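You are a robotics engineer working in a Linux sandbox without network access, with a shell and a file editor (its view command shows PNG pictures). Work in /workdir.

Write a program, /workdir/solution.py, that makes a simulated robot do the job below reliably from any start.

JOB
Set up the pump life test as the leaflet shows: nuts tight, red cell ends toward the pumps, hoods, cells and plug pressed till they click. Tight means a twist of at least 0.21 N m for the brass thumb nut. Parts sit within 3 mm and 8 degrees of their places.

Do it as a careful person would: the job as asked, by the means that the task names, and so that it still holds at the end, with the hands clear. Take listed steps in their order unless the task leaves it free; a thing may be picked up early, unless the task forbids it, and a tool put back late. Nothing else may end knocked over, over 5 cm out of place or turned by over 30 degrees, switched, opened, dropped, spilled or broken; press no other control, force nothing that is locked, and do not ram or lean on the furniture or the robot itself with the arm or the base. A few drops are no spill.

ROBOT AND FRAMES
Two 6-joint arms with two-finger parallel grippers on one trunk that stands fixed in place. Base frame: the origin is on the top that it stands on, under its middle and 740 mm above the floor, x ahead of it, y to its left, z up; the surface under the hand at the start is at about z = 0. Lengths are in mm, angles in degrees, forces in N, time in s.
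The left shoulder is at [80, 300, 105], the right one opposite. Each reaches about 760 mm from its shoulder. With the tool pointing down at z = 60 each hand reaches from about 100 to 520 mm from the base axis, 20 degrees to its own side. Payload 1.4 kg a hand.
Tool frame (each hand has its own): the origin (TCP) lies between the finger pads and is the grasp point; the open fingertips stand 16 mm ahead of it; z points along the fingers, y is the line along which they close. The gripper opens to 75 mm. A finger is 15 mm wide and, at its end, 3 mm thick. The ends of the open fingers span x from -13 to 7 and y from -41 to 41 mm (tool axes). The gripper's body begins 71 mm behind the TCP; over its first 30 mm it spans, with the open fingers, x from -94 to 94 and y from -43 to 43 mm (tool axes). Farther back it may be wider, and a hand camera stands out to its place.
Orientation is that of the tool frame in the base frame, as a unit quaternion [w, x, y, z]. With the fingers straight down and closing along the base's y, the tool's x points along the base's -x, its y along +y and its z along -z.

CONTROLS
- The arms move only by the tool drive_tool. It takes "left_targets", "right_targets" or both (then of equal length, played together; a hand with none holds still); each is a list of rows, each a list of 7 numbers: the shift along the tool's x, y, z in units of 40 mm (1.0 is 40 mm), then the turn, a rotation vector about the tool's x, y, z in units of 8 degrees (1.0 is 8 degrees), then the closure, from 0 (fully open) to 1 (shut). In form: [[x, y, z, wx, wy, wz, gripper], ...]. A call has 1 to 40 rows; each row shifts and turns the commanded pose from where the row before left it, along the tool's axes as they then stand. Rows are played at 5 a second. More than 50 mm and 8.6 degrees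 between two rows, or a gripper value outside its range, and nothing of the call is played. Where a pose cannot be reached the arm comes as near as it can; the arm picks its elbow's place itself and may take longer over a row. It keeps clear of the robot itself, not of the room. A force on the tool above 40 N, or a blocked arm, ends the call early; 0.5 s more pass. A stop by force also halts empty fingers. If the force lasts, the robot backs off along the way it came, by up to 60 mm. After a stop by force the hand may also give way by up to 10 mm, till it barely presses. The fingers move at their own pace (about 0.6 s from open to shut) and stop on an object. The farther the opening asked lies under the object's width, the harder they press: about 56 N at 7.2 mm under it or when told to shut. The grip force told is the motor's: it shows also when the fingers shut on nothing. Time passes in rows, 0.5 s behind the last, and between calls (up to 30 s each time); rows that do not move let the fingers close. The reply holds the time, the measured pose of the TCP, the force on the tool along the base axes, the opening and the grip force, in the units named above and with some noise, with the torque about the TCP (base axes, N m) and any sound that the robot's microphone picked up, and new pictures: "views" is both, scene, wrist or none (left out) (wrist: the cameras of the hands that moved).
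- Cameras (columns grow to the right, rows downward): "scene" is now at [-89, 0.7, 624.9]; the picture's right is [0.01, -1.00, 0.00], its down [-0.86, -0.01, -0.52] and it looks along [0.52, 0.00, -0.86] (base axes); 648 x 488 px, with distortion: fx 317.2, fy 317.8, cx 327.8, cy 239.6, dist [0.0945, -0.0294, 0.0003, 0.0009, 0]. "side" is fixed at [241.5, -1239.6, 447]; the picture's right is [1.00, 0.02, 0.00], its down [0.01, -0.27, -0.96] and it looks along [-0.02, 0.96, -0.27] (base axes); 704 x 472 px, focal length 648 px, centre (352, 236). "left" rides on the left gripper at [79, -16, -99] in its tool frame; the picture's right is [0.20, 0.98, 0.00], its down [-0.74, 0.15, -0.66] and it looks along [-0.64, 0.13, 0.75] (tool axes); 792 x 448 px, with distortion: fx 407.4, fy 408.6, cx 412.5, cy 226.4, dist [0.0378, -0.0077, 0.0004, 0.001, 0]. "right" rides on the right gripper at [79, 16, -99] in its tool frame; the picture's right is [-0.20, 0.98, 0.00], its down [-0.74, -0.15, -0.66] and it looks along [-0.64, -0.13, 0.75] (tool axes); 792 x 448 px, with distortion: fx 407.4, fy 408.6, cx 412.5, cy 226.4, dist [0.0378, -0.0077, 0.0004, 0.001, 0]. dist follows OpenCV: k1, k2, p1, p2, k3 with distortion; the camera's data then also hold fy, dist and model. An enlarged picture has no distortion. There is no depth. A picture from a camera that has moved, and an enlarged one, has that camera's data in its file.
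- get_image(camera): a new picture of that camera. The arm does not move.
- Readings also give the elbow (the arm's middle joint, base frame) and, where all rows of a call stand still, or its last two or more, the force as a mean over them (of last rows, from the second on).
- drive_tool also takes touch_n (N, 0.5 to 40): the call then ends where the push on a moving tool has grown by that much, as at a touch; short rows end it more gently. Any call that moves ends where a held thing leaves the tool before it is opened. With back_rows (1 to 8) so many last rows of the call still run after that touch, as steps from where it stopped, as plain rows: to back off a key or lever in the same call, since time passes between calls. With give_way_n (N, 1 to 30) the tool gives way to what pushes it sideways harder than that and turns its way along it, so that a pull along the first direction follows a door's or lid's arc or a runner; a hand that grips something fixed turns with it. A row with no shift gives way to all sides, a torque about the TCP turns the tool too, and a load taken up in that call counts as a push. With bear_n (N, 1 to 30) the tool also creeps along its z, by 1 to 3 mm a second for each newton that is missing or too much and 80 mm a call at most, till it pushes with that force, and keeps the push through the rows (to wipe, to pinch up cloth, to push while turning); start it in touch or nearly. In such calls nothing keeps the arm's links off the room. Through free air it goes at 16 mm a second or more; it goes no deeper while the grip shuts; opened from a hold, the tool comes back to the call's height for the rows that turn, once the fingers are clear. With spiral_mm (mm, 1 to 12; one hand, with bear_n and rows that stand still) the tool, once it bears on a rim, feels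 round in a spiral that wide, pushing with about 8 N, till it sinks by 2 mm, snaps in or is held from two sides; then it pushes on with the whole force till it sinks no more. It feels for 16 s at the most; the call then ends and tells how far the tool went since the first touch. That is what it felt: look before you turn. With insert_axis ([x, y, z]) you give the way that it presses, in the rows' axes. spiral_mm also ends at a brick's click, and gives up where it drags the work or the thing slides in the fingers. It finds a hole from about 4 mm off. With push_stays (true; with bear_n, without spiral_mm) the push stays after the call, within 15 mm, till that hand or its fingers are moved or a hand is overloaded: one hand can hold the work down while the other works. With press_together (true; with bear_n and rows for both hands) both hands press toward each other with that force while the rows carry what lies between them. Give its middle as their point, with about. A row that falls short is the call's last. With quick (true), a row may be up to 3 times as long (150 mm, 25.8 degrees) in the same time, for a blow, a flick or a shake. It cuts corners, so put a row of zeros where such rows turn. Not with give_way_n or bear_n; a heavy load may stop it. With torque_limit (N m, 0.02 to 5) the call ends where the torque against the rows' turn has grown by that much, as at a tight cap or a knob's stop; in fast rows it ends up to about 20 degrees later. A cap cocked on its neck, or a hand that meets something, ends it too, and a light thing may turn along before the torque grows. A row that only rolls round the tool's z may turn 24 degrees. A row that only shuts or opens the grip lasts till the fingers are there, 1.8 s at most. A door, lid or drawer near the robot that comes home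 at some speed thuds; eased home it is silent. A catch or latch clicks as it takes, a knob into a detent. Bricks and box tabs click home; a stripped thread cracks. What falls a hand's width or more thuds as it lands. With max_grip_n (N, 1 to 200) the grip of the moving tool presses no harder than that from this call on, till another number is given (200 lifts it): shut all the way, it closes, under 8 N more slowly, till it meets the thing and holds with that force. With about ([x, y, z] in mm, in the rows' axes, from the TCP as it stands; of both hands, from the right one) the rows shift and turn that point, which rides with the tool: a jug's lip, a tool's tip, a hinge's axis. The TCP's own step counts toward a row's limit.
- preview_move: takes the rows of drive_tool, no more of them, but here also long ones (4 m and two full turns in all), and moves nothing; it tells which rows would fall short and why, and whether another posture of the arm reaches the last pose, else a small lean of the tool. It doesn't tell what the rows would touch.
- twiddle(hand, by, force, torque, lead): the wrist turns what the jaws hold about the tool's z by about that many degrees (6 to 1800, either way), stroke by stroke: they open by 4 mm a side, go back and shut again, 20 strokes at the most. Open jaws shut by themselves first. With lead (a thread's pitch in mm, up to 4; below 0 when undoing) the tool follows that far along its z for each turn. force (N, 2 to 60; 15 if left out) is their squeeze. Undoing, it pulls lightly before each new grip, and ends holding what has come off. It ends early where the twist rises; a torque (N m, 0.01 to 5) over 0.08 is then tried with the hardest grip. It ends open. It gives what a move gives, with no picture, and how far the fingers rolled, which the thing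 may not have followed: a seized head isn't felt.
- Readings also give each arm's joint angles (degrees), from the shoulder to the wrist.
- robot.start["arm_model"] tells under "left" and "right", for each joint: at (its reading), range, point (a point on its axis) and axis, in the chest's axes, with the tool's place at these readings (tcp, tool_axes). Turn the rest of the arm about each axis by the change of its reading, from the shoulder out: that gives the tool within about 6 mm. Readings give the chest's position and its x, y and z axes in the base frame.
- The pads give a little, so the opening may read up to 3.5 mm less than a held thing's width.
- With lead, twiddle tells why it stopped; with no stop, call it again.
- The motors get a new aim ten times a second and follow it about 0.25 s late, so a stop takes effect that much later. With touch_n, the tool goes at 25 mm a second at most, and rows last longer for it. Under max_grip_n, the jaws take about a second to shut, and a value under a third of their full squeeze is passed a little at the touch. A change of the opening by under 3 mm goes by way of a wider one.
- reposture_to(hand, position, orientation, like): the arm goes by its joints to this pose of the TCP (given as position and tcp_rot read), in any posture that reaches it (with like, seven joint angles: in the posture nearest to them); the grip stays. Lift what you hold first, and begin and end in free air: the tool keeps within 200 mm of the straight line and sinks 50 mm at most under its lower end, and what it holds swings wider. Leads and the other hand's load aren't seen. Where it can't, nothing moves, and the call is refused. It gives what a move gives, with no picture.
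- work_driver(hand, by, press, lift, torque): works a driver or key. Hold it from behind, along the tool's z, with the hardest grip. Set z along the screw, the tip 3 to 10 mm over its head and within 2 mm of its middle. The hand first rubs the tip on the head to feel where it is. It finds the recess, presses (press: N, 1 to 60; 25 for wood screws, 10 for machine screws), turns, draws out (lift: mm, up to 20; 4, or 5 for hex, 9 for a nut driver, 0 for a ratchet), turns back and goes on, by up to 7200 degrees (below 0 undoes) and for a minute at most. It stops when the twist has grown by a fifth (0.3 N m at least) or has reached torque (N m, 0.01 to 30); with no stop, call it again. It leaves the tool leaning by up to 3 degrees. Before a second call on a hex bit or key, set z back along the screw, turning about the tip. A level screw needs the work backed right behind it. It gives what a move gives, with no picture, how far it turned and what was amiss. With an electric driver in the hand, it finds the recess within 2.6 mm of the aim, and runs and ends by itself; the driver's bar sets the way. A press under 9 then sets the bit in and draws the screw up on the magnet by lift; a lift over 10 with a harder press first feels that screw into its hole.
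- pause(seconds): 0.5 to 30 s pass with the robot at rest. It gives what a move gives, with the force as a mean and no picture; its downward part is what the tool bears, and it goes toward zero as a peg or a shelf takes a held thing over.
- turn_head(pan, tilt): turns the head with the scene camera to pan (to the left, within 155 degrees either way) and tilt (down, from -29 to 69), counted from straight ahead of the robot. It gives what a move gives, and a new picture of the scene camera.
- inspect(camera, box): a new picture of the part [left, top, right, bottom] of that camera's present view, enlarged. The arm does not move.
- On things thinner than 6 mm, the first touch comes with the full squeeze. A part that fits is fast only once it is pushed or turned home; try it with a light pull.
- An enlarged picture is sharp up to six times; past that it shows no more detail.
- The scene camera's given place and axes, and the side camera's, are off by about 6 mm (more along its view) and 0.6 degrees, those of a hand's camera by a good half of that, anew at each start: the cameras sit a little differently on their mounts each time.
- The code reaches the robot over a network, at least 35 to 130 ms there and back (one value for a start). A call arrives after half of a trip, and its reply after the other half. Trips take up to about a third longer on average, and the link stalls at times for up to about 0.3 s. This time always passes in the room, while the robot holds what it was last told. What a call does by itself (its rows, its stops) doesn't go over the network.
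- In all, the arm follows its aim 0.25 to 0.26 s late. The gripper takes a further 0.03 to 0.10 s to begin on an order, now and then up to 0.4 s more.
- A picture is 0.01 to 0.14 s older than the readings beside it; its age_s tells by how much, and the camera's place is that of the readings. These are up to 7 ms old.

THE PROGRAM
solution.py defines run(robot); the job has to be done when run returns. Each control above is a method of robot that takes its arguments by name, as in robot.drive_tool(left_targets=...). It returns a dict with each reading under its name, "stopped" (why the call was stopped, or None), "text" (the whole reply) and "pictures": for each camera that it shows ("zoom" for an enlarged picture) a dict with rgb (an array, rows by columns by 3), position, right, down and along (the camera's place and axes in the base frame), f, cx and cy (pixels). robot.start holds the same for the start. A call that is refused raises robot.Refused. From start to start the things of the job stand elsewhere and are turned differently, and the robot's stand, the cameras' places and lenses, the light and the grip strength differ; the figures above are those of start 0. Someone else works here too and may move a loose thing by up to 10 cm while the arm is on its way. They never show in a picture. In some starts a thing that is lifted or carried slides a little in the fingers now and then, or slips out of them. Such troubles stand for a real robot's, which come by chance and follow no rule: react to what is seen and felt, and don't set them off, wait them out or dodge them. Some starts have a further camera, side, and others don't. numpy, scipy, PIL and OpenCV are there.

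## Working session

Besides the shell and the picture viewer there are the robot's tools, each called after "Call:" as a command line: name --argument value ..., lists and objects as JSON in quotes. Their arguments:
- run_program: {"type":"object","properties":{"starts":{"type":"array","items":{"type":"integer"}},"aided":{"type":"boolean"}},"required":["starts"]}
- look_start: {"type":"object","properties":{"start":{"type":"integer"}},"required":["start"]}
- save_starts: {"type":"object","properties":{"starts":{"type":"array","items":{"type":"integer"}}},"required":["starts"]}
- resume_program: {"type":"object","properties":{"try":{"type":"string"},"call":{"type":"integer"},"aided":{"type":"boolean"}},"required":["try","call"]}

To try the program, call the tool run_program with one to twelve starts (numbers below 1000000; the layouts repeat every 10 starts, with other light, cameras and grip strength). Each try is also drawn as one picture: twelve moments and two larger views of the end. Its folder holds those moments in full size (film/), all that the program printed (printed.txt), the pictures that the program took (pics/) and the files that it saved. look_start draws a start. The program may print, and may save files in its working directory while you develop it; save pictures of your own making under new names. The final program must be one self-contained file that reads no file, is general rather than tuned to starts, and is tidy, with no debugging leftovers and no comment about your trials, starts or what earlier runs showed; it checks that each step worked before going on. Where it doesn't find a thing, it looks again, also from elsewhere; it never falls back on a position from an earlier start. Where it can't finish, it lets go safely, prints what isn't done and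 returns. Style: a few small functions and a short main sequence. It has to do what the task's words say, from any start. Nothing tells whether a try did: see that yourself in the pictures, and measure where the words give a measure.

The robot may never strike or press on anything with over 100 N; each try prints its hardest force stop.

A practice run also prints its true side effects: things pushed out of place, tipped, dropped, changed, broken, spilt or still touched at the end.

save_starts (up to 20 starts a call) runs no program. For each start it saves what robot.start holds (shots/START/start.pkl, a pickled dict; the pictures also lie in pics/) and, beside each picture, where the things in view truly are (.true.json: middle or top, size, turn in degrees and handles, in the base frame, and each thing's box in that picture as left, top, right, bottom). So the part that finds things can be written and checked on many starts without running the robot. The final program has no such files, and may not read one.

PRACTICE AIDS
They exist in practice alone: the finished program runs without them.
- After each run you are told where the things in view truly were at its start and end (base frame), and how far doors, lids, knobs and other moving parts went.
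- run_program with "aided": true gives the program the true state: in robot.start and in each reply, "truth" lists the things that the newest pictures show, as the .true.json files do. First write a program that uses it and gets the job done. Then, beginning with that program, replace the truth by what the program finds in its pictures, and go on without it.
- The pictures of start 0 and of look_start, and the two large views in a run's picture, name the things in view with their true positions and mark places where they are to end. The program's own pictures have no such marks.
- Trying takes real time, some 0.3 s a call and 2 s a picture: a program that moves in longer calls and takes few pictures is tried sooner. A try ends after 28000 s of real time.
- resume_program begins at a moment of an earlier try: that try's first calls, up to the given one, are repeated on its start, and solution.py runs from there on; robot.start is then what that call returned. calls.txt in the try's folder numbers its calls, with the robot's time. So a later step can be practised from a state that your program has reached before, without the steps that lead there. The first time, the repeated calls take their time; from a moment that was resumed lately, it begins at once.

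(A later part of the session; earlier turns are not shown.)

View /workdir/tmp/ends.png

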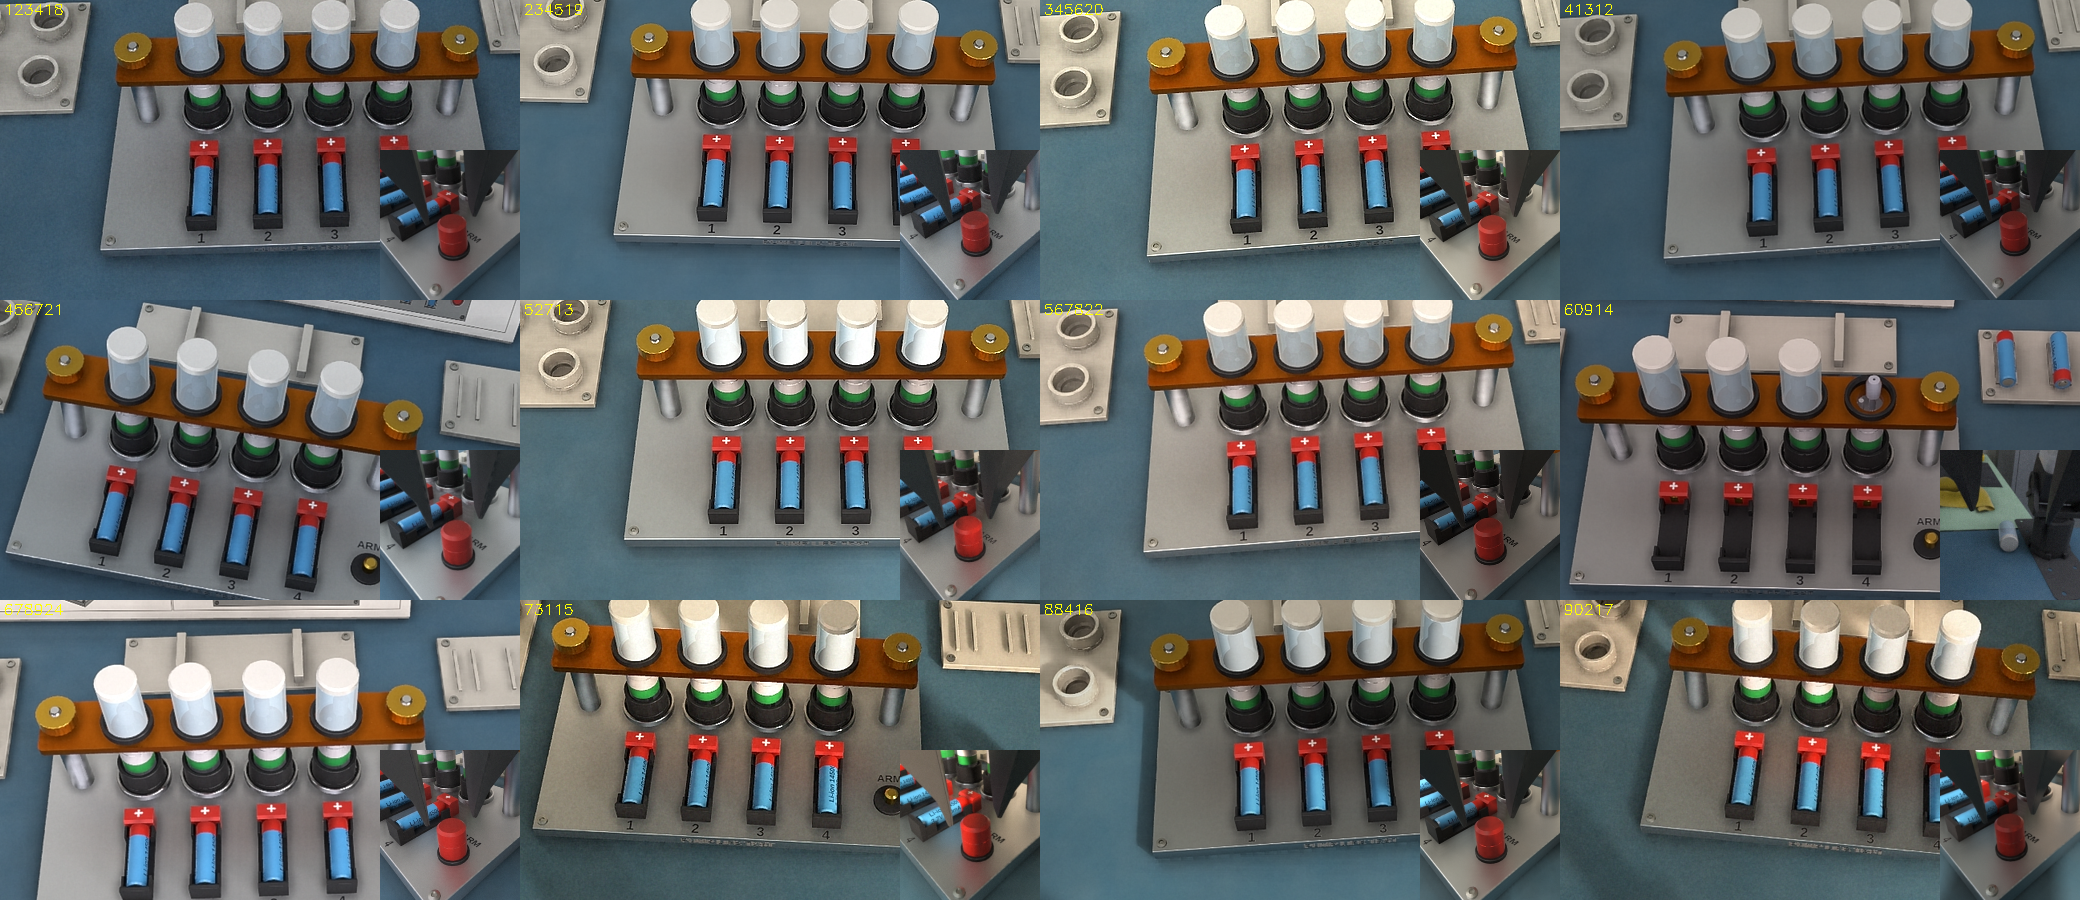

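```bash
cd /workdir && sed -n 1,620p solution.py
```

```text
"""Sets up the pump life test: sockets, pumps, clamp bar, nuts, hoods, cells, plug.

Things are located by fitting their outlines to the pictures. The fixture is the reference for
all cameras and for the arms' joint errors. Units are mm, degrees and N; a pose is a 4 x 4 matrix.
"""
import contextlib
import copy
import itertools
from dataclasses import dataclass, replace
from typing import Callable

import cv2
import numpy as np
from scipy.ndimage import gaussian_filter1d
from scipy.optimize import least_squares
from scipy.spatial import ConvexHull
from scipy.spatial.transform import Rotation

inv, norm = np.linalg.inv, np.linalg.norm


class Failed(Exception):
    """A step did not work."""


# ---------------------------------------------------------------- poses

UP = np.array([0.0, 0.0, 1.0])
DOWN = np.diag([-1.0, 1.0, -1.0])


def pose(place=(0, 0, 0), axes=np.eye(3)):
    result = np.eye(4)
    result[:3, :3], result[:3, 3] = axes, place
    return result


def turn(vector):
    return cv2.Rodrigues(np.radians(np.asarray(vector, float)))[0]


def turn_vector(axes):
    return Rotation.from_matrix(axes).as_rotvec(degrees=True)


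def apply(frame, points):
    return np.asarray(points, float) @ frame[:3, :3].T + frame[:3, 3]


def nudged(frame, change):
    """The pose shifted along, and turned in place about, the base axes."""
    return pose(frame[:3, 3] + change[:3], turn(change[3:]) @ frame[:3, :3])


def change_to(goal, frame):
    return np.r_[goal[:3, 3] - frame[:3, 3], turn_vector(goal[:3, :3] @ frame[:3, :3].T)]


def raised(frame, height):
    return pose(UP * height) @ frame


def spun(frame, yaw):
    return frame @ pose(axes=turn(UP * yaw))


def level(frame, height=0):
    """The pose set flat, at that height."""
    return pose([*frame[:2, 3], height], turn(UP * bearing(frame[:3, 0])))


def tilt_of(frame):
    return np.degrees(np.arctan2(norm(frame[:2, 2]), frame[2, 2]))


def attitude(yaw, lean=0):
    """Tool axes: fingers down, their tips swung ahead by lean, all turned left by yaw."""
    return turn([0, 0, yaw]) @ turn([0, -lean, 0]) @ DOWN


def bearing(vector):
    return np.degrees(np.arctan2(vector[1], vector[0]))


# ---------------------------------------------------------------- shapes

# Colour cues: weights on red, green and blue whose sum is larger inside an outline than outside.
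LIGHT = np.array([0.5, 0.3, 0.2])
DARK = np.array([-0.1, -0.35, -0.55])
RED = np.array([0.7, -0.7, 0.0])
WARM = np.array([0.7, 0.0, -0.7])
YELLOW = np.array([-0.7, 1.5, -0.9])
GREEN = np.array([-0.7, 1.0, -0.5])
BLUE = np.array([-0.6, 0.1, 0.6])
GREY = np.array([0.8, 0.0, -0.4])


class Piece:
    """A convex piece of a thing. With a cue its outline is looked for; if solid it blocks."""

    def __init__(self, points, cue=None, solid=True):
        self.points, self.cue = np.array(points, float), cue
        self.middle = self.points.mean(0)
        self.radius = norm(self.points - self.middle, axis=1).max()
        self.faces = np.unique(ConvexHull(self.points).equations.round(4), axis=0) if solid else None

    def hull(self):
        """Points spread over its sides, from its first end face to its last."""
        first, last = np.split(self.points, 2) if len(self.points) == 8 else (self.points[:36:4], self.points[-36::4])
        return np.linspace(first, last, 2 + int(norm(first[0] - last[0]) / 12)).reshape(-1, 3)


def box(xs, ys, zs):
    return np.array(list(itertools.product(xs, ys, zs)), float)


def lathe(profile, x=0, y=0):
    """Points on upright circles, each given as (radius, height)."""
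    angles = np.radians(np.arange(0, 360, 10))
    return np.concatenate([np.c_[x + r * np.cos(angles), y + r * np.sin(angles), np.full(36, z)]
                           for r, z in profile])


# The fixture's frame lies under the middle of its plate, x from the cell holders to the pumps.
STATIONS, POSTS, PUMP_ROW, PIN = (75, 25, -25, -75), (124, -124), 40, (-40, -124)


def fixture_pieces():
    pieces = [Piece(box((-79.7, 79.9), (-149.8, 149.8), (0, 11.8)), GREY),
              Piece(lathe([(13, 12), (13, 14.6)], *PIN), DARK),
              Piece(lathe([(4.8, 14.6), (4.8, 23.6), (2.8, 25.6)], *PIN), WARM)]
    for y in STATIONS:
        sides = (y - 11, y + 11)
        pieces += [Piece(np.r_[box((-9.8, 1.8), sides, (12, 27.2)), box((-7.8, 1.8), sides, [29.2])], RED),
                   Piece(box((-67, -9.8), sides, (12, 14.6)), DARK),
                   Piece(box((-67, -63), sides, (12, 29)), DARK),
                   Piece(lathe([(21.3, 17.3)], PUMP_ROW, y), LIGHT, solid=False)]
        pieces += [Piece(box(xs, (y + 7.5 * s, y + 11 * s), (12, 25)))
                   for s in (1, -1) for xs in ((-67, -53), (-19, -9.8))]
    for y in POSTS:
        pieces += [Piece(lathe([(9, 12), (9, 80)], PUMP_ROW, y)),
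                   Piece(lathe([(9, 80)], PUMP_ROW, y), GREY, solid=False),
                   Piece(lathe([(4, 80), (4, 103.5), (2.5, 105)], PUMP_ROW, y))]
    return pieces


def finger_pieces(gap):
    """The fingers in the tool frame."""
    tip = np.r_[box((6.2, -4.8), (-0.1, 2.6), [14.1]), box([6.35], (-0.1, 6.3), [-6.85]),
                box([-23.3], (-0.1, 4), [-6.85])]
    rim = np.r_[box((7, -6), (-0.7, 3.5), [15]), box((7.5, -25), (-0.7, 7.5), [-7])]
    root = np.r_[box((8, -26), (-1, 8), [-5]), box((10, -80), (-1, 27), (-48, -80))]
    return [[Piece((points + [0, gap / 2, 0]) * [1, side, 1], cue) for side in (1, -1)]
            for points, cue in ((tip, DARK), (rim, None), (root, None))]


FIXTURE = fixture_pieces()
LEAFLET = Piece(np.r_[box((212, 400), (-150, 300), [0]), box([400], (-150, 300), [265])])  # behind the fixture
ROBOT = [Piece(np.r_[lathe([(55, 0)]), lathe([(30, 400)], -80)]),  # the head's mast and the arms' feet
         *[Piece(lathe([(40, 0), (40, 75)], 60, y)) for y in (300, -300)],
         *[Piece(box((24, 96), (y - 100, y + 100), (0, 8))) for y in (300, -300)]]
PAD = np.array([-1.0, 0.0, 9.0])  # the point between the fingertips that grips


@dataclass(eq=False)
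class Kind:
    """A sort of part. Its frame lies under its middle, a cell's on its axis; lengths run along x."""
    name: str
    pieces: list
    masks: Callable  # from red, green and blue to masks, one of which shows its coloured patch
    patch: tuple  # that patch's height, and its least and greatest area
    width: float  # between the fingers
    tips: float  # how far down the fingertips reach
    seats: list  # its places on the fixture
    depth: float  # how high above such a place it is clear of everything
    mouth: float  # how high above it the close fit begins
    rests: tuple = (0, 12)  # the heights at which it may wait, the usual one first
    round: bool = True
    leans: tuple = (22, 32, 12, 0, -15, -28, 40, -35, -40)  # of the fingers that grip it, the best first
    clicks: bool = False
    thread: float = 0  # how far it is screwed down
    weight: float = 0.3
    tray: tuple = ()  # what it stands in at first
    hollow: int = 0  # where little else tells its ends apart: 1 if it is open at the top, -1 if at the foot

    def __post_init__(self):
        self.bulk = np.concatenate([piece.hull() for piece in self.pieces if piece.faces is not None])
        self.height = self.bulk[:, 2].max()
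        marked = next(piece.points for piece in self.pieces if piece.cue is not None)
        self.centre = (marked.min(0) + marked.max(0)) / 2
        self.marks = np.zeros((1, 3)) if self.round else np.outer([0.9, -0.9], [self.bulk[:, 0].max(), 0, 0])

    def grasp(self, yaw, lean):
        """The hand's pose in the part's frame."""
        axes = attitude(yaw, lean)
        lowest = ((box((6.2, -4.8), [0], [14.1]) - PAD) @ axes[2]).min()
        return pose(UP * (self.tips - lowest) - axes @ PAD, axes)

    def middle(self, frame):
        return apply(frame, self.centre)

    def falls(self, frame):
        """The poses in which it may have come to lie with its middle at a level pose."""
        if self.round:
            tilts = (45, 90) if self.thread else [90]
            turns = [(0, 0), (0, 180), *itertools.product(range(0, 360, 30), tilts)]
        else:
            turns = itertools.product((0, 180), (-15, 0, 15))
        return [spun(frame, yaw) @ pose(axes=turn([0, tilt, 0])) @ pose(-self.centre) for yaw, tilt in turns]

    def resting(self, axes, spot):
        """The pose with these axes in which it touches the table, its middle over a spot."""
        bulk = self.bulk @ axes.T
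        return pose([*(spot[:2] - bulk.mean(0)[:2]), -bulk[:, 2].min()], axes)


@dataclass(eq=False)
class Part:
    kind: Kind
    pose: np.ndarray
    stray: bool = False  # it does not stand as usual, but as it fell

    def lie(self, frame):
        """Take on a pose that was seen, set flat if that is how it stands."""
        if self.kind is CELL:
            frame = frame @ pose(axes=turn([-bearing(frame[2, [2, 1]]), 0, 0]))
        rest = min(self.kind.rests, key=lambda height: abs(height - frame[2, 3]))
        self.stray = tilt_of(frame) > 8 or abs(rest - frame[2, 3]) > 2
        self.pose = frame if self.stray else level(frame, rest)


def row(x, ys, z, yaw=0):
    return [pose([x, y, z], turn(UP * yaw)) for y in ys]


SOCKET = Kind(
    "socket",
    [Piece(lathe([(16.4, 0), (17, 9), (17, 25.7)]), DARK), Piece(lathe([(12.7, 25.9)]), -LIGHT, solid=False)],
    lambda r, g, b: [(r < level) & (b < 1.35 * r + 6) & (r < 1.5 * b + 6) for level in (22, 36, 85)],
    patch=(15, 300, 2200), width=34, tips=10, seats=row(PUMP_ROW, STATIONS[::-1], 12), depth=6, mouth=6, hollow=1)
PUMP = Kind(
    "pump",
    [Piece(lathe([(12, 0), (12, 22.3)])), Piece(lathe([(12.3, 22.3), (12.3, 32.8)]), GREEN),
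     Piece(lathe([(12.3, 32.8), (12.5, 51.9)]), LIGHT), Piece(lathe([(12.5, 51.9), (12.5, 53.9)]), DARK),
     Piece(lathe([(12.5, 53.9), (12.5, 61)]), LIGHT), Piece(lathe([(8, 61), (8, 94)]))],
    lambda r, g, b: [(g > (1 + lead) * r) & (g > (1 + 0.6 * lead) * b) for lead in (0.6, 0.3)],
    patch=(27, 60, 600), width=24.5, tips=39, seats=row(PUMP_ROW, STATIONS[::-1], 18), depth=20, mouth=20,
    rests=(8, 0), tray=(Piece(box((-30, 30), (-30, 30), (0, 6))), Piece(lathe([(17, 6), (17, 23)]))))
BAR = Kind(
    "bar",
    [Piece(box((-137.8, 137.8), (-20.8, 20.8), (0, 6.7)), WARM),
     *[Piece(lathe([(19.1, 6.7), (19.1, 11.8)], x), -WARM) for x in STATIONS],
     *[Piece(lathe([(4.5, 6.9)], x), -WARM, solid=False) for x in POSTS]],
    lambda r, g, b: [cv2.morphologyEx(np.uint8((r > ratio * g) & (g > ratio * b)), cv2.MORPH_CLOSE, np.ones((9, 9)))
                     for ratio in (1.55, 1.3)],
    patch=(7, 5000, 16000), width=42, tips=-3, seats=row(PUMP_ROW, [0], 80, 90), depth=35, mouth=25,
    rests=(14, 0), round=False, leans=(22, 30, 38, 46), weight=3.0,
    tray=(Piece(box((-28, 28), (-100, 100), (0, 6))),
          *[Piece(box((-24, 24), (y - 4, y + 4), (6, 14))) for y in (50, -50)]))
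NUT = Kind(
    "nut",
    [Piece(lathe([(8.8, 0), (8.8, 5.1)])), Piece(lathe([(14, 5.1), (14, 15)]), YELLOW),
     *[Piece(lathe([(4.2, z)]), -YELLOW, solid=False) for z in (15.2, -0.2)]],
    lambda r, g, b: [(g > ratio * b) & (r > g) & (r < 1.6 * g) for ratio in (1.8, 1.4)],
    patch=(15, 250, 1300), width=28, tips=4, seats=row(PUMP_ROW, POSTS, 87), depth=18, mouth=18,
    thread=7.5, leans=(0, 12, 24, -15, -28, 38, -35, 45))
HOOD = Kind(
    "hood",
    [Piece(lathe([(14.55, 0), (14.55, 42.8)]), LIGHT), Piece(lathe([(14.6, 42.8), (14.6, 47.8), (12.4, 50)]), GREY)],
    lambda r, g, b: [np.minimum(r, b) > level for level in range(85, 240, 15)],
    patch=(45, 300, 2200), width=29, tips=28, seats=row(PUMP_ROW, STATIONS, 87), depth=26, mouth=5,
    clicks=True)
CELL = Kind(
    "cell",
    [Piece(np.roll(lathe(profile), 1, 1), cue, solid=len(profile) > 1) for profile, cue in (
        ([(7.1, -24.9), (7.1, 14.9)], BLUE), ([(7.1, 14.9), (7.1, 24.2)], RED),
        ([(6.7, 24.4)], BLUE), ([(4.9, 24.4)], -BLUE))],
    lambda r, g, b: [b - r > level for level in (60, 80, 100)],
    patch=(0, 200, 900), width=14.3, tips=-2.8, seats=row(-36, STATIONS, 21.8), depth=15, mouth=13,
    rests=(13.2, 7.2, 19.2), round=False, leans=(26, 32, 20, 10, 0, -15, -28), clicks=True)
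PLUG = Kind(
    "plug",
    [Piece(lathe([(11, 0), (11, 21.8), (8.8, 24)]), RED), Piece(lathe([(5.3, -0.2)]), -RED, solid=False)],
    lambda r, g, b: [(r > ratio * np.maximum(g, 0.87 * b)) & (r > 50) & (g - b < 0.3 * r / ratio)
                     for ratio in (2.3, 1.8, 1.5)],
    patch=(14, 200, 1000), width=22, tips=7, seats=row(PIN[0], PIN[1:], 14.6), depth=11, mouth=11,
    clicks=True, hollow=-1)
KINDS = (SOCKET, PUMP, BAR, NUT, HOOD, CELL, PLUG)  # in the leaflet's order


# ---------------------------------------------------------------- outline fitting

class View:
    """A picture without distortion and colour cast, and its camera's pose."""

    def __init__(self, picture, balance=1.0):
        self.f = picture["f"]
        self.centre = np.array([picture["cx"], picture["cy"]]) - 0.5
        rgb = (np.asarray(picture["rgb"]) * balance).astype(np.float32)
        self.size = np.array(rgb.shape[1::-1])
        self.valid = np.ones(rgb.shape[:2], np.uint8)
        if picture.get("dist") is not None:
            ideal = np.array([[self.f, 0, self.centre[0]], [0, self.f, self.centre[1]], [0, 0, 1]])
            lens = ideal.copy()
            lens[1, 1] = picture.get("fy", self.f)
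            maps = cv2.initUndistortRectifyMap(lens, np.array(picture["dist"], float), None, ideal,
                                               rgb.shape[1::-1], cv2.CV_32FC1)
            rgb = cv2.remap(rgb, *maps, cv2.INTER_CUBIC, borderMode=cv2.BORDER_REPLICATE)
            self.valid = cv2.remap(self.valid, *maps, cv2.INTER_NEAREST)
        self.valid = cv2.erode(self.valid, np.ones((7, 7), np.uint8), borderValue=0)
        self.rgb = cv2.GaussianBlur(rgb, (0, 0), 0.7)
        axes = np.array([picture["right"], picture["down"], picture["along"]]).T
        self.stated = pose(picture["position"], Rotation.from_matrix(axes).as_matrix())
        self.pose = self.stated
        self.blockers = []

    def project(self, points):
        local = apply(inv(self.pose), points)
        return local[..., :2] / np.maximum(local[..., 2:], 1.0) * self.f + self.centre

    def ray(self, pixels):
        flat = (np.asarray(pixels, float) - self.centre) / self.f
        return np.concatenate([flat, np.ones_like(flat[..., :1])], -1) @ self.pose[:3, :3].T

    def at_height(self, pixels, height):
        ray = self.ray(pixels)
        return self.pose[:3, 3] + ray * (height - self.pose[2, 3]) / ray[..., 2:]

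    def apart(self, first, second):
        """How far a point lies off the line of sight to another."""
        sight = first - self.pose[:3, 3]
        return norm(np.cross(sight, second - first)) / norm(sight)

    def colours(self, pixels):
        return cv2.remap(self.rgb, pixels.astype(np.float32), None, cv2.INTER_LINEAR,
                         borderMode=cv2.BORDER_REPLICATE)

    def shows(self, pixels):
        columns, rows = np.clip(np.rint(pixels), 0, self.size - 1).astype(int).T
        return self.valid[rows, columns].T > 0


def hidden(eye, points, frame, pieces):
    """Which points lie behind one of the solid pieces of a thing at that pose."""
    start, ends = apply(inv(frame), eye), apply(inv(frame), points)
    rays = ends - start
    lengths = norm(rays, axis=1)
    rays /= lengths[:, None]
    result = np.zeros(len(points), bool)
    for piece in pieces:
        if piece.faces is None:
            continue
        near = np.flatnonzero(norm(np.cross(rays, piece.middle - start), axis=1) < piece.radius)
        slope = rays[near] @ piece.faces[:, :3].T + 1e-12
        meets = -(piece.faces[:, :3] @ start + piece.faces[:, 3] + 0.15) / slope
        enters = np.where(slope < 0, meets, 0).max(1)
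        leaves = np.where(slope > 0, meets, np.inf).min(1)
        result[near] |= enters < np.minimum(leaves, lengths[near])
    return result


def outline(view, frame, pieces, blockers=(), spacing=4.0):
    """Visible points on the pieces' outlines, with outward picture normals and colour cues."""
    rows = [np.zeros((0, 8))]
    for piece in pieces:
        corners = apply(frame, piece.points)
        if piece.cue is None or apply(inv(view.pose), corners)[:, 2].min() < 5:
            continue
        pixels = view.project(corners)
        first = cv2.convexHull(pixels.astype(np.float32), returnPoints=False)[:, 0]
        second = np.roll(first, -1)
        sides = pixels[second] - pixels[first]
        lengths = norm(sides, axis=1) + 1e-9
        ends = np.cumsum(lengths)
        along = np.arange(spacing / 2, ends[-1], max(spacing, ends[-1] / 1500))
        side = np.searchsorted(ends, along)
        share = ((ends[side] - along) / lengths[side])[:, None]
        points = piece.points[first[side]] * share + piece.points[second[side]] * (1 - share)
        normals = (sides[:, ::-1] * [1, -1] / lengths[:, None])[side]
        rows.append(np.c_[points, normals, np.tile(piece.cue, (len(side), 1))])
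    rows = np.concatenate(rows)
    rows = rows[view.shows(view.project(apply(frame, rows[:, :3])))]
    points = apply(frame, rows[:, :3])
    covered = np.zeros(len(rows), bool)
    for place, solids in [(frame, pieces), *view.blockers, *blockers]:
        covered |= hidden(view.pose[:3, 3], points, place, solids)
    rows = rows[~covered]
    return rows[:, :3], rows[:, 3:5], rows[:, 5:]


def best_shift(view, pixels, normals, cues, reach):
    """The shift in the picture, within reach pixels, that lays an outline on the most edges."""
    every = max(1, len(pixels) // 250)
    pixels, normals, cues = pixels[::every], normals[::every], cues[::every]
    stride = max(1.0, reach / 22)
    steps = np.arange(-(reach // stride), reach // stride + 1) * stride
    shifts = np.stack(np.meshgrid(steps, steps), -1).reshape(-1, 2)
    places, across = pixels + shifts[:, None], normals * max(1.5, stride)
    contrast = np.einsum("snc,nc->sn", view.colours(places - across) - view.colours(places + across), cues)
    scores = np.tanh(np.maximum(contrast, 0) / 20).mean(1)
    return shifts[np.argmax(scores * (1 - 0.1 * (norm(shifts, axis=1) / reach) ** 2))]


def nearest_edges(view, pixels, normals, cues, reach):
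    """For each outline point the edge along its normal, and how distinct it is, from 0 to 1."""
    steps = np.arange(-reach - 2, reach + 2.1, 0.5)
    profile = np.einsum("nsc,nc->ns", view.colours(pixels[:, None] + normals[:, None] * steps[:, None]), cues)
    fall = -2 * gaussian_filter1d(profile, 1.2, axis=1, order=1)
    peaks = (fall >= np.roll(fall, 1, 1)) & (fall > np.roll(fall, -1, 1)) & (abs(steps) <= reach)
    merit = np.sqrt(np.maximum(fall, 0)) * peaks * np.exp(-0.5 * (steps / reach) ** 2)
    best = np.clip(merit.argmax(1), 1, len(steps) - 2)
    before, at, after = (fall[np.arange(len(best)), best + k] for k in (-1, 0, 1))
    offset = steps[best] + 0.25 * np.clip((after - before) / (2 * at - before - after + 1e-9), -1, 1)
    distinct = np.clip((at - 1.5) / 6, 0, 1) * (merit.max(1) > 0)
    return pixels + normals * offset[:, None], distinct


class Fit:
    """The pose at which a thing's outline matches the picture.

    spread is how far the guess may be off: six deviations along and about the base axes, or their
    covariance. support is the share of the outline found, certainty the inverse covariance won.
    """

    def __init__(self, view, guess, pieces, spread, reach, blockers=()):
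        spread = np.asarray(spread, float)
        self.prior = inv(spread if spread.ndim == 2 else np.diag(spread ** 2))
        self.view, self.guess, self.pose = view, guess, guess
        self.support, self.count, self.certainty = 0.0, 0, np.zeros((6, 6))
        for stage, width in enumerate((7, 5, 3, 2, 2) if reach > 12 else (4, 3, 2, 2)):
            points, normals, cues = outline(view, self.pose, pieces, blockers)
            if len(points) < 12:
                self.support = 0.0
                return
            pixels = view.project(apply(self.pose, points))
            if stage == 0 and reach:
                pixels = pixels + best_shift(view, pixels, normals, cues, reach)
            self.adjust(points, normals, *nearest_edges(view, pixels, normals, cues, width), width / 4)

    @property
    def merit(self):
        return self.count * self.support ** 2

    def spread(self):
        """The covariance of the pose found, with that of the camera's place and of the range."""
        ray = np.r_[self.pose[:3, 3] - self.view.pose[:3, 3], 0, 0, 0]
        return inv(self.certainty + self.prior) + np.eye(6) * 0.1 + np.outer(ray, ray) * (norm(ray) / 4e4) ** 2

    def adjust(self, points, normals, edges, distinct, tolerance):
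        def misses(frame):
            return ((self.view.project(apply(frame, points)) - edges) * normals).sum(1)

        for slack in (30, 3, 1, 1, 1):
            miss = misses(self.pose)
            slopes = np.stack([misses(nudged(self.pose, step)) - miss for step in np.eye(6) * 0.01], 1) * 100
            weights = distinct / (1 + (miss / (tolerance * slack * 1.5)) ** 2) ** 2
            self.certainty = slopes.T @ (slopes * weights[:, None])
            pull = slopes.T @ (weights * miss) + self.prior @ change_to(self.pose, self.guess)
            self.pose = nudged(self.pose, -np.linalg.solve(self.certainty + self.prior, pull))
        found = (abs(misses(self.pose)) < 1.2) * np.minimum(3 * distinct, 1)
        self.support, self.count = found.mean(), found.sum()


# ---------------------------------------------------------------- kinematics

# Joints count from the upper arm upright, the forearm level and the fingers pointing down.
LIMITS = np.array([[-148, 148], [-88, 118], [-55, 85], [-178, -2], [-88, 88], [-118, 118]])
STIFFNESS = np.array([80, 80, 80, 10, 10, 10])  # N m per radian
BACKLASH = np.array([0.16, 0.03, 0.015, 0, 0.06, 0.03])
WRIST = np.array([-44, 0, -166.3])  # in the tool frame


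def skeleton(joints):
    """Shoulder, elbow, wrist motor and tool pose, counted from the arm's foot."""
    heading = turn(UP * joints[0])
    upper, fore, wrist = (heading @ turn([0, pitch, 0]) for pitch in np.cumsum(joints[1:4]))
    shoulder = heading @ [20, 0, 105]
    elbow = shoulder + upper @ [0, 0, 264]
    centre = elbow + fore @ [245, 0, 60] + wrist @ [0, 0, -74]
    axes = wrist @ turn([joints[4], 0, 0]) @ turn(UP * joints[5]) @ DOWN
    return shoulder, elbow, centre + wrist @ [68, 0, 0], pose(centre - axes @ WRIST, axes)


def tool_pose(joints):
    return skeleton(joints)[3]


def joints_at(tool):
    """Inverse of tool_pose. A pose beyond reach gives an elbow beyond its limit."""
    x, y, z = apply(tool, WRIST)
    heading = bearing((x, y))
    m = turn(-UP * heading) @ tool[:3, :3] @ DOWN
    pitch, sway, roll = np.arctan2(m[0, 2], m[2, 2]), -np.arcsin(m[1, 2]), np.arctan2(m[1, 0], m[1, 1])
    out, up = np.hypot(x, y) - 20 + 74 * np.sin(pitch), z - 105 + 74 * np.cos(pitch)
    upper, fore, span = 264, np.hypot(245, 60), np.hypot(out, up)
    bend = np.arccos(np.clip((span ** 2 - upper ** 2 - fore ** 2) / (2 * upper * fore), -1, 1))
    shoulder = np.arctan2(out, up) - np.arctan2(fore * np.sin(bend), upper + fore * np.cos(bend))
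    elbow = bend - np.arctan2(245, 60)
    return np.r_[heading, np.degrees([shoulder, elbow, pitch - shoulder - elbow, sway, roll])]


def leeway(joints):
    return min((joints - LIMITS[:, 0]).min(), (LIMITS[:, 1] - joints).min())


def sag(joints):
    """How far the arm's own weight bends each joint beyond its reading."""
    shoulder, fore, pitch = np.radians(np.cumsum(joints[1:4]))
    sway = np.radians(joints[4])
    at_wrist = 0.15 * np.cos(pitch) - (1.02 + 0.51 * np.cos(sway)) * np.sin(pitch)
    at_elbow = at_wrist + 4.9 * np.cos(fore) + 1.4 * np.sin(fore)
    return np.array([0, 0.04 * (at_elbow + 8.4 * np.sin(shoulder)), 0.04 * at_elbow, 0.55 * at_wrist,
                     -0.46 * np.cos(pitch) * np.sin(sway), 0])


def levers(joints, points):
    """How far points of the tool move for one degree of each joint."""
    here = apply(tool_pose(joints), points)
    return np.array([apply(tool_pose(joints + step), points) - here for step in np.eye(6) * 0.01]) * 100


def lead_for(joints, point, force):
    """How far the aim must lead the soft joints to exert a force at a point of the tool."""
    return np.degrees(np.degrees(levers(joints, point) / 1000) @ force / STIFFNESS)


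class Calibration:
    """Where an arm truly is: errors of its foot, its camera's mount, its joint zeros and its sag."""

    USUAL = np.r_[15, 12, 2, 0.2, 1, 0.3, 5, 5, 5, 0.4, 0.4, 0.4, 1, 1, 1, 3, 3, 4, [0.25] * 6]

    def __init__(self, side, bracket):
        self.stand, self.bracket = pose([60, 300 * side, 0]), bracket
        self.adopt(np.zeros(24))

    def adopt(self, errors):
        self.errors = errors
        self.foot, self.mount = nudged(self.stand, errors[:6]), nudged(self.bracket, errors[6:12])

    def bias(self, joints):
        return self.errors[12:18] + (1 + self.errors[18:]) * sag(joints)

    def tool(self, joints):
        return self.foot @ tool_pose(joints + self.bias(joints))

    def joints(self, tool):
        true = joints_at(inv(self.foot) @ tool)
        return true - self.bias(true - self.errors[12:18])

    def solve(self, fixture, fits, fingers=None):
        """Fit the errors to sightings of the fixture and of the fingertips."""
        seen = [(fit.view.joints, inv(fit.view.pose) @ fit.pose,
                 np.linalg.cholesky(inv(4 * inv(fit.certainty) + np.diag([0.1] * 3 + [0.003] * 3))).T)
                for fit in fits]

        def misses(errors):
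            self.adopt(errors)
            parts = [errors / self.USUAL]
            for joints, relative, weight in seen:
                miss = weight @ change_to(self.tool(joints) @ self.mount @ relative, fixture)
                parts.append(miss / (1 + miss @ miss / 25) ** 0.25)
            if fingers:
                parts.append(4 * (self.mount @ inv(fingers.view.pose) @ fingers.pose)[:3, 3])
            return np.concatenate(parts)

        self.adopt(least_squares(misses, self.errors, x_scale=self.USUAL, max_nfev=25).x)


# ---------------------------------------------------------------- arms

# Balls (x, y, z, radius) that cover one finger, from its inner face, and the rest of the hand.
FINGER_BALLS = np.array([(4.5, 1.4, 12.7, 1.7), (-3.2, 1.4, 12.7, 1.7), (4, 2.3, 4, 2.5), (-10, 2, 4, 2.3),
                         (3, 3.2, -6, 3.4), (-18, 2.5, -6, 3), (2, 5, -18, 5.5), (-13, 5, -18, 5.5),
                         (-28, 4, -19, 5), (1, 8, -32, 8.5), (-22, 8, -32, 8.5), (-45, 7, -35, 7),
                         *[(x, 12, -54, 13) for x in range(-82, 0, 20)]])
BODY_BALLS = np.array([*[(x, y, -80, 19) for x in (-6, -42, -76) for y in (-34, 0, 34)],
                       *[(-44, 0, z, 33) for z in (-115, -150, -185)]])
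CAMERA_BALLS = np.array([(86, -17, -108, 19), (55, -13, -115, 10), (20, -8, -120, 10)])
# Balls on the left hand that the robot keeps off the axes of its upper arms.
SHY_BALLS = np.array([(70, -17, -130, 75), (-44, 0, -200, 88),
                      *[(x, y * side, z, radius) for side in (1, -1) for x, y, z, radius in (
                          (0, 39, 12, 51), (0, 42, -25, 54), (-45, 44, -35, 56),
                          (-82, 50, -54, 62), (-10, 60, -70, 59), (-10, 20, -73, 59))]])
FRICTION = np.array([0.33, 0.6, 0.55, 0.5, 0.35, 0.33])  # how far a moving joint trails its aim
# A swing that dies away leaves a joint at its aim in spite of friction.
SWINGS = np.outer([1, -0.87, 0.75, -0.62, 0.5, -0.36, 0], [0.7, 0.95, -0.95, 0.75, -0.65, 0.65])
WIGGLE = np.array([[0, 0, 0, size * np.cos(angle), size * np.sin(angle), 0]
                   for size in (0.9, 1.3) for angle in np.radians(range(0, 360, 60))])
ALL_JOINTS = np.ones(6, bool)
BERTH = 26  # the room that a travelling hand keeps, where it can
PARKED = np.array([95.0, -20, 15, -8, 0, 0])  # the left arm, out of the way and of the head camera's view


def off_segment(points, start, end):
    along = np.clip((points - start) @ (end - start) / norm(end - start) ** 2, 0, 1)
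    return norm(points - start - np.outer(along, end - start), axis=1)


def off_foot(hand):
    """The level way from the nearer arm's foot to a hand."""
    return hand[:3, 3] * [1, 1, 0] - [60, np.copysign(300, hand[1, 3]), 0]


def backed(hand, rise):
    """A hand pose raised straight up, or along the fingers where they point at an arm's foot close by."""
    along, away = hand[:3, 2], off_foot(hand)
    return pose(rise * (along / along[2] if norm(away) < 105 and along @ away < 0 else UP)) @ hand


def distances(balls, solids, table=0):
    """For each ball the distance to the table or the nearest solid, 30 mm at the most."""
    result = np.minimum(balls[:, 2] - balls[:, 3] - table, 30)
    for frame, pieces in solids:
        local = (balls[:, :3] - frame[:3, 3]) @ frame[:3, :3]
        for piece in pieces:
            near = np.flatnonzero(norm(local - piece.middle, axis=1) < piece.radius + balls[:, 3] + 30)
            if piece.faces is not None and len(near):
                apart = (local[near] @ piece.faces[:, :3].T + piece.faces[:, 3]).max(1) - balls[near, 3]
                result[near] = np.minimum(result[near], apart)
    return result
```

```bash
cd /workdir && sed -n 1380,1787p solution.py
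```

```text
        move = cheapest(best_move(arm, other, other.pose, rest, other.kind.leans, 10)
                        for rest in rests for arm in arms if apart[other] < 90)
        if move.arm:
            return replace(move, final=False)
    return Move(np.inf)


def next_move(arms, bench, kind):
    """The best move with a loose part of a kind. Fallen ones go first, unless they are hard to get at."""
    in_seat = [part for part in bench.loose(kind) if norm((part.pose - bench.next_seat(kind))[:2, 3]) < 15]
    parts = in_seat or bench.loose(kind)
    if not parts:
        raise Failed(f"no loose {kind.name} was found")
    waiting = [part for part in parts if not part.stray and part.pose[2, 3] == kind.rests[0]]
    for margins in ((1.4, 0), (1.0, 10), (0.4, 16), (0, 24)):
        for arm in arms:
            arm.caution, arm.daring = margins
        best = cheapest(rescuing_move(arms, part) for part in parts if part not in waiting)
        if waiting and best.cost > 15:
            best = cheapest([best, usual_move(arms, waiting)])
        if best.arm:
            return best
    best = clearing_move(arms, parts)
    if best.arm:
        return best
    raise Failed(f"no {kind.name} can be gripped")


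# ---------------------------------------------------------------- handling

def best_opening(arm, part, hand):
    """The opening that keeps the fingers farthest from a part and from its neighbours."""
    gaps = part.kind.width + np.arange(7, 17, 3)
    return min(gaps, key=lambda gap: arm.strain([hand], 0, gap, arm.bench.solids())[0])


def grip(arm, part, hand):
    """Close the fingers on a part. Where they meet its tray go a little higher, where nothing, lower."""
    opening = best_opening(arm, part, hand)
    for attempt in range(3):
        arm.set_fingers(opening)
        if attempt == 0:
            arm.settle(backed(hand, headroom(part.kind)), along=5)
            arm.glide(raised(hand, 1))
        arm.settle(hand)
        arm.set_fingers(0, 40)
        excess = arm.gap + 1 - part.kind.width
        if abs(excess) < 2:
            arm.bench.parts.remove(part)
            arm.load, arm.hold = part, inv(arm.hand) @ part.pose
            arm.hold[1, 3] = 0
            return
        hand = raised(hand, 1.8 * np.sign(excess))
    raise Failed(f"the fingers missed the {part.kind.name}")


def take(arm, part, grasp):
    """Look where the part is now, and grip it."""
    for doubt in (12, 4, 4):
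        hand = part.pose @ grasp
        arm.opening = best_opening(arm, part, hand)
        arm.reach(arm.model.joints(backed(hand, headroom(part.kind))))
        arm.bench.refind(arm.look(), part, doubt)
        shift = norm((part.pose @ grasp - hand)[:2, 3])
        if shift > 15:
            raise Failed(f"the {part.kind.name} has been moved")
        if shift < 4:
            break
    grip(arm, part, part.pose @ grasp)


def lift(arm):
    start, part = arm.hand, arm.load
    for height in (18, 28):
        arm.glide(backed(start, height))
        if arm.hand[2, 3] > start[2, 3] + 6:
            return
    arm.load = None
    arm.bench.parts.append(part)
    raise Failed(f"the {part.kind.name} does not come up")


def line_up(arm, goal):
    """Bring the load near a pose, and see where it and the fixture truly are."""
    arm.reach(arm.model.joints(goal @ inv(arm.hold)))
    for _ in range(3):
        view = arm.look()
        arm.check_drift(view)
        arm.check_hold(view)
        miss = change_to(goal, arm.hand @ arm.hold)
        if norm(miss[:2]) < 3.5 and norm(miss[3:]) < 1.5:
            return
        arm.glide(goal @ inv(arm.hold))
        arm.swing_out(arm.joints_for(goal @ inv(arm.hold)))
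    if norm(change_to(goal, arm.hand @ arm.hold)[:3]) > 6:
        raise Failed(f"the {arm.load.kind.name} has run into something")


def press(arm, goal, till_click=False):
    """Push the load down, ever harder, till it is home. Tells whether it got there."""
    hand, foot = goal @ inv(arm.hold), arm.hold[:3, 3]
    if arm.hand[2, 3] > hand[2, 3] + 2:
        arm.glide(hand, 4)
    for force in (5, 9, 13, 17, 22) if till_click else (5, 9, 13):
        arm.push(hand, foot, [force - 2, force, force])
        above = arm.hand[2, 3] - hand[2, 3]
        home = arm.clicks and above < 5 if till_click else above < 2.5
        if home:
            break
    if force > 5:
        arm.push(hand, foot, [4])
    return home


def insert(arm, goal):
    """Bring the load into its seat. Where it catches, lift it and try a little aside."""
    kind = arm.load.kind
    rise = kind.depth + HOVER - kind.mouth
    for attempt in range(14):
        if attempt % 2 == 0:
            line_up(arm, raised(goal, kind.depth + HOVER))
        hand = raised(goal, kind.mouth) @ inv(arm.hold)
        to_wrist = bearing(apply(hand, WRIST) - goal[:3, 3])  # a touch bends the hand the other way
        aside = [0.5, 0, 0] + turn(UP * attempt * 137) @ [0.5 * attempt ** 0.5 * (attempt > 1), 0, 0]
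        hand = pose(turn(UP * to_wrist) @ aside) @ hand
        arm.clicks = 0
        sunk = arm.dip(hand, apply(arm.hold, kind.marks), rise - 1, 8)
        if (sunk > 2.2 or arm.clicks) and press(arm, raised(goal, kind.thread), kind.clicks):
            return
        arm.glide(raised(hand, rise), 6)
    raise Failed(f"the {kind.name} does not go into its place")


def release(arm, opening):
    """Open the fingers without pulling at what they hold."""
    arm.load = None
    arm.move([arm.joints])
    arm.set_fingers(opening)


def let_go(arm, kind):
    hand = arm.hand
    release(arm, kind.width + 9)
    arm.glide(raised(hand, headroom(kind)))


def put_down(arm, spot):
    part = arm.load
    line_up(arm, raised(spot, 10 + HOVER))
    if not press(arm, spot):
        raise Failed(f"something is in the way of the {part.kind.name}")
    part.pose = spot
    arm.bench.parts.append(part)
    let_go(arm, part.kind)


# ---------------------------------------------------------------- nuts

TIGHT = 0.48  # N m as the motors tell it: the 0.21 asked for, the joints' friction and a margin
RUNNING_GRIP = 30  # light enough to slip before the thread is harmed


def yaw_round(arm, goal):
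    return bearing((inv(goal) @ arm.hand)[:3, 1]) - 90


def wind(arm, goal, yaws, push=0, **options):
    """Turn the hand round a nut's axis through these yaws. Tells whether the nut stopped it."""
    postures = [arm.joints_for(raised(goal, 2) @ NUT.grasp(yaw, 0)) for yaw in yaws]
    stop = arm.play(arm.aims([joints + lead_for(joints, PAD, -UP * push) for joints in postures]),
                    quick=True, **options)
    if stop and "torque" not in stop and "left the tool" not in stop:
        raise Failed(f"the {arm.name} arm was stopped: {stop}")
    return bool(stop)


def stroke_yaws(arm, goal):
    """The yaws round a nut that the wrist allows, clockwise, and the index of the present one."""
    now = yaw_round(arm, goal)
    yaws = np.array([yaw for yaw in now - arm.joints[5] + np.arange(132, -133, -11)
                     if leeway(arm.joints_for(goal @ NUT.grasp(yaw, 0))) > 3])
    if len(yaws) < 6:
        raise Failed(f"the {arm.name} wrist cannot turn the nut")
    return yaws, np.argmin(abs(yaws - now))


def regrip(arm, goal, share, force):
    """Let go of the nut and grip it anew, at that share of a stroke."""
    release(arm, NUT.width + 11)
    yaws, now = stroke_yaws(arm, goal)
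    first = int(share * len(yaws))
    wind(arm, goal, np.linspace(yaws[now], yaws[first], 2 + abs(now - first) // 2))
    arm.settle(raised(goal, 2) @ NUT.grasp(yaws[first], 0), across=2.5, along=2)
    arm.set_fingers(0, force)
    if abs(arm.gap - NUT.width) > 4:
        raise Failed("the nut is not on its stud")


def tighten(arm, goal):
    """Turn the nut in small steps with a hard grip. Tells whether the twist came well over the one asked."""
    regrip(arm, goal, 0.35, 200)
    start = yaw_round(arm, goal)
    for angle in range(3, 70, 3):
        if wind(arm, goal, [start - angle] * 4):
            break
        if arm.torque[2] > TIGHT:
            return True
    return False


def screw(arm, goal):
    """Run the nut down its stud till it meets the bar, then tighten it."""
    arm.set_fingers(0, RUNNING_GRIP)
    for stroke in range(22):
        yaws, now = stroke_yaws(arm, goal)
        met = wind(arm, goal, yaws[now:], push=3, torque_limit=0.15)
        if (met or arm.torque[2] > 0.3 or stroke > 13) and tighten(arm, goal):
            return
        regrip(arm, goal, 0, RUNNING_GRIP)
    raise Failed("the nut does not get tight")


# ---------------------------------------------------------------- the job

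def seat(arm, goal):
    """Bring the gripped part home, let go, and see that it stays there."""
    kind, bench = arm.load.kind, arm.bench
    if kind.thread and norm((arm.load.pose - goal)[:2, 3]) < 5:
        goal = level(arm.load.pose, goal[2, 3])
    else:
        lift(arm)
        insert(arm, goal)
    if kind.thread:
        screw(arm, goal)
    let_go(arm, kind)
    view = arm.look()
    arm.check_drift(view)
    fit = fit_part(view, kind, goal, 1, bench.things(), depth=5)
    if fit.support < 0.24 or fit.pose[2, 3] > goal[2, 3] + 4.5:
        bench.parts.append(Part(kind, goal))
        raise Failed(f"the {kind.name} is not seen to sit in its place")
    bench.fill_seat(kind)


def carry_out(move):
    arm = move.arm
    arm.tried.append(move.part.pose @ move.grasp)
    take(arm, move.part, move.grasp)
    arm.tried.append(move.goal @ move.grasp)
    try:
        if move.final:
            seat(arm, move.goal)
            arm.tried.clear()
        else:
            lift(arm)
            put_down(arm, move.goal)
    except Failed:
        arm.bench.upset.add(move.part.kind)
        raise
    arm.park()


def back_off(arm):
    """Open the fingers unless they carry a part, and raise the hand a little."""
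    if not arm.load and arm.opening == 0:
        release(arm, arm.gap + 12)
    for _ in range(3):
        posture = arm.above(arm.hand, 30)
        if arm.hand[2, 3] > 130 or posture is None:
            return
        arm.glide(arm.model.tool(posture))
        if effort(arm.joints, posture) < 0.5:
            break
        arm.aim = arm.joints
    arm.swing_out(arm.joints)


def set_aside(arm):
    """Put the load, if there is one, down wherever that is easiest, and upright if it can be."""
    part, bench = arm.load, arm.bench
    if not part:
        return
    grasp = inv(arm.hold)
    for tilt in (0, 12, 90, 102, 180):
        rests = [part.pose] if part.kind is BAR else rests_for(part.kind, grasp, free_spots(bench, part), tilt)
        costs = arm.strain([rest @ grasp for rest in rests], 20, part.kind.width + 5, bench.solids())
        if costs.min() < np.inf:
            break
    best = rests[costs.argmin()]
    arm.tried.append(best @ grasp)
    put_down(arm, best)


def withdraw(arm):
    """After a failed step: get the hand free and empty, and park it."""
    for step in (back_off, set_aside, set_aside, Arm.park, set_aside, Arm.park):
        try:
            step(arm)
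        except (Failed, arm.robot.Refused) as trouble:
            print(f"While withdrawing, {trouble}.")


def look_round(arms, point, turns):
    """Pictures of a point from these directions, or others, by the nearer hand unless it is at that arm's foot."""
    near, far = arms[::1 if point[1] > 0 else -1]
    own = [(near, far, yaw, 0) for yaw in (*turns, -80, 80, -108, 108)]
    across = [(far, near, yaw, 30) for yaw in (*turns, -28, 28)]
    options = own + across if norm(off_foot(pose(point))) > 170 else across + own
    wanted = len(turns)
    for arm, other, yaw, lean in options:
        posture = arm.viewpoint(point, bearing(point - arm.model.foot[:3, 3]) + yaw, lean, point[2] + 70)
        if wanted and posture is not None:
            other.park()
            with contextlib.suppress(Failed):
                view = arm.look_from(posture)
                arm.check_drift(view)
                wanted -= 1
                yield view


def examine(arms, part, spread):
    """Look at a part from three sides to see how it lies. Tells whether it is there."""
    kind, bench = part.kind, arms[0].bench
    views = list(look_round(arms, kind.middle(part.pose), (-55, 0, 55)))
    frame = resting_pose(views, kind, part.pose, spread, bench.trays + bench.things(part))
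    if frame is not None:
        part.lie(frame)
    return frame is not None


def find_fallen(kind, arms, bench, overviews):
    """Look for the missing parts of a kind in the next seat, near where one was last held, then all over."""
    goal = bench.next_seat(kind)
    frame = pose_in_seat(list(look_round(arms, goal[:3, 3], (-30, 0, 30))), kind, goal, bench.things())
    if frame is not None:
        bench.parts.append(Part(kind, frame))
        bench.parts[-1].lie(frame)
    places = [*bench.last_held, *box((190, 370), (-220, 0, 220), [0])]
    views = itertools.chain(overviews, (view for place in places for view in look_round(arms, place, (-40, 40))))
    examined = []
    while bench.lacks(kind) and (view := next(views, None)):
        limit = len(examined) + 3
        for fit in stray_sightings(view, kind, bench.trays + bench.things(), bench.known(kind)):
            middle = kind.middle(fit.pose)
            if bench.lacks(kind) and len(examined) < limit and all(norm(middle - other) > 12 for other in examined):
                examined.append(middle)
                bench.parts.append(Part(kind, fit.pose))
                if not examine(arms, bench.parts[-1], fit.spread()):
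                    bench.parts.pop()


def search(kind, arms, bench):
    """Find the loose parts, and of this kind also those that may have fallen."""
    overviews = bench.survey()
    for part in bench.loose(kind):
        if kind in bench.upset and all(norm(part.pose[:3, 3] - place) > 8 for place in bench.first_places):
            examine(arms, part, np.eye(6) * 16)
    if bench.lacks(kind):
        find_fallen(kind, arms, bench, overviews)
    for arm in arms:
        arm.park()


def fit_all(kind, arms, bench):
    """Seat all parts of a kind. After a failed step, clear the hands and begin anew with a look."""
    failures = 0
    for _ in range(24):
        try:
            search(kind, arms, bench)
            move = next_move(arms, bench, kind)
            carry_out(move)
        except (Failed, bench.robot.Refused) as trouble:
            for arm in arms:
                withdraw(arm)
            failures += 1
            if failures > 7:
                raise
            print(f"Trying again, as {trouble}.")
        if not bench.open_seats[kind]:
            return
    raise Failed(f"a {kind.name} cannot be brought to its place")


def prepare(robot, bench):
    """Clear the head camera's view, find the fixture and the parts, and calibrate the arms."""
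    arms = [Arm(robot, bench, name) for name in ("left", "right")]
    for arm in arms:
        rising = [arm.above(arm.hand, height) for height in (15, 30, 50, 70)]
        arm.move(paced([arm.aim, *rising, PARKED * [arm.side, 1, 1, 1, 1, 1]]))
    bench.find_fixture()
    bench.survey()
    bench.note_layout()
    for arm in arms:
        arm.calibrate()
        arm.park()
    return arms


def run(robot):
    bench = Bench(robot)
    try:
        arms = prepare(robot, bench)
        for kind in KINDS:
            fit_all(kind, arms, bench)
        print("The pump life test is set up.")
    except (Failed, robot.Refused) as trouble:
        left = ", ".join(f"{len(seats)} {kind.name}" for kind, seats in bench.open_seats.items() if seats)
        print(f"Stopped, as {trouble}. Not fitted: {left}.")
```

```bash
cd /workdir && python3 -m py_compile solution.py && echo compiles; grep -nE "open\(|imwrite|pickle|truth|np\.load|np\.save|DEBUG|TODO|start [0-9]" solution.py; for d in runs/045_* runs/046_*; do echo "== $d: $(tail -n 3 $d/printed.txt | tr '\n' '|' | cut -c1-260)"; done; ls runs/046_start60914
```

```text
compiles
== runs/045_start300: Trying again, as the right arm was stopped: stopped in row 1 (right hand): the held thing left the tool; the commanded pose is now the measured one.|Trying again, as the hood is no longer where it was.|The pump life test is set up.|
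== runs/045_start301: Trying again, as the hood is no longer where it was.|The pump life test is set up.|
== runs/045_start302: The pump life test is set up.|
== runs/045_start303: The pump life test is set up.|
== runs/045_start304: The pump life test is set up.|
== runs/045_start305: Trying again, as a part slipped out of the fingers.|The pump life test is set up.|
== runs/045_start306: The pump life test is set up.|
== runs/045_start307: Trying again, as the socket is no longer where it was.|The pump life test is set up.|
== runs/045_start308: Trying again, as the plug is no longer where it was.|The pump life test is set up.|
== runs/045_start309: Trying again, as a part slipped out of the fingers.|The pump life test is set up.|
== runs/045_start310: Trying again, as the socket is no longer where it was.|The pump life test is set up.|
== runs/045_start311: The pump life test is set up.|
== runs/046_start123418: The pump life test is set up.|
== runs/046_start234519: The pump life test is set up.|
== runs/046_start345620: The pump life test is set up.|
== runs/046_start41312: The pump life test is set up.|
== runs/046_start456721: The pump life test is set up.|
== runs/046_start52713: Trying again, as a part slipped out of the fingers.|Trying again, as the hood is no longer where it was.|The pump life test is set up.|
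== runs/046_start567822: Trying again, as a part slipped out of the fingers.|Trying again, as the nut is no longer where it was.|The pump life test is set up.|
== runs/046_start60914: Trying again, as no hood can be gripped.|Trying again, as no hood can be gripped.|Stopped, as no hood can be gripped. Not fitted: 1 hood, 4 cell, 1 plug.|
== runs/046_start678924: The pump life test is set up.|
== runs/046_start73115: The pump life test is set up.|
== runs/046_start88416: Trying again, as the cell is no longer where it was.|The pump life test is set up.|
== runs/046_start90217: The pump life test is set up.|
calls.txt
film
film.png
pics
printed.txt
solution.py
```

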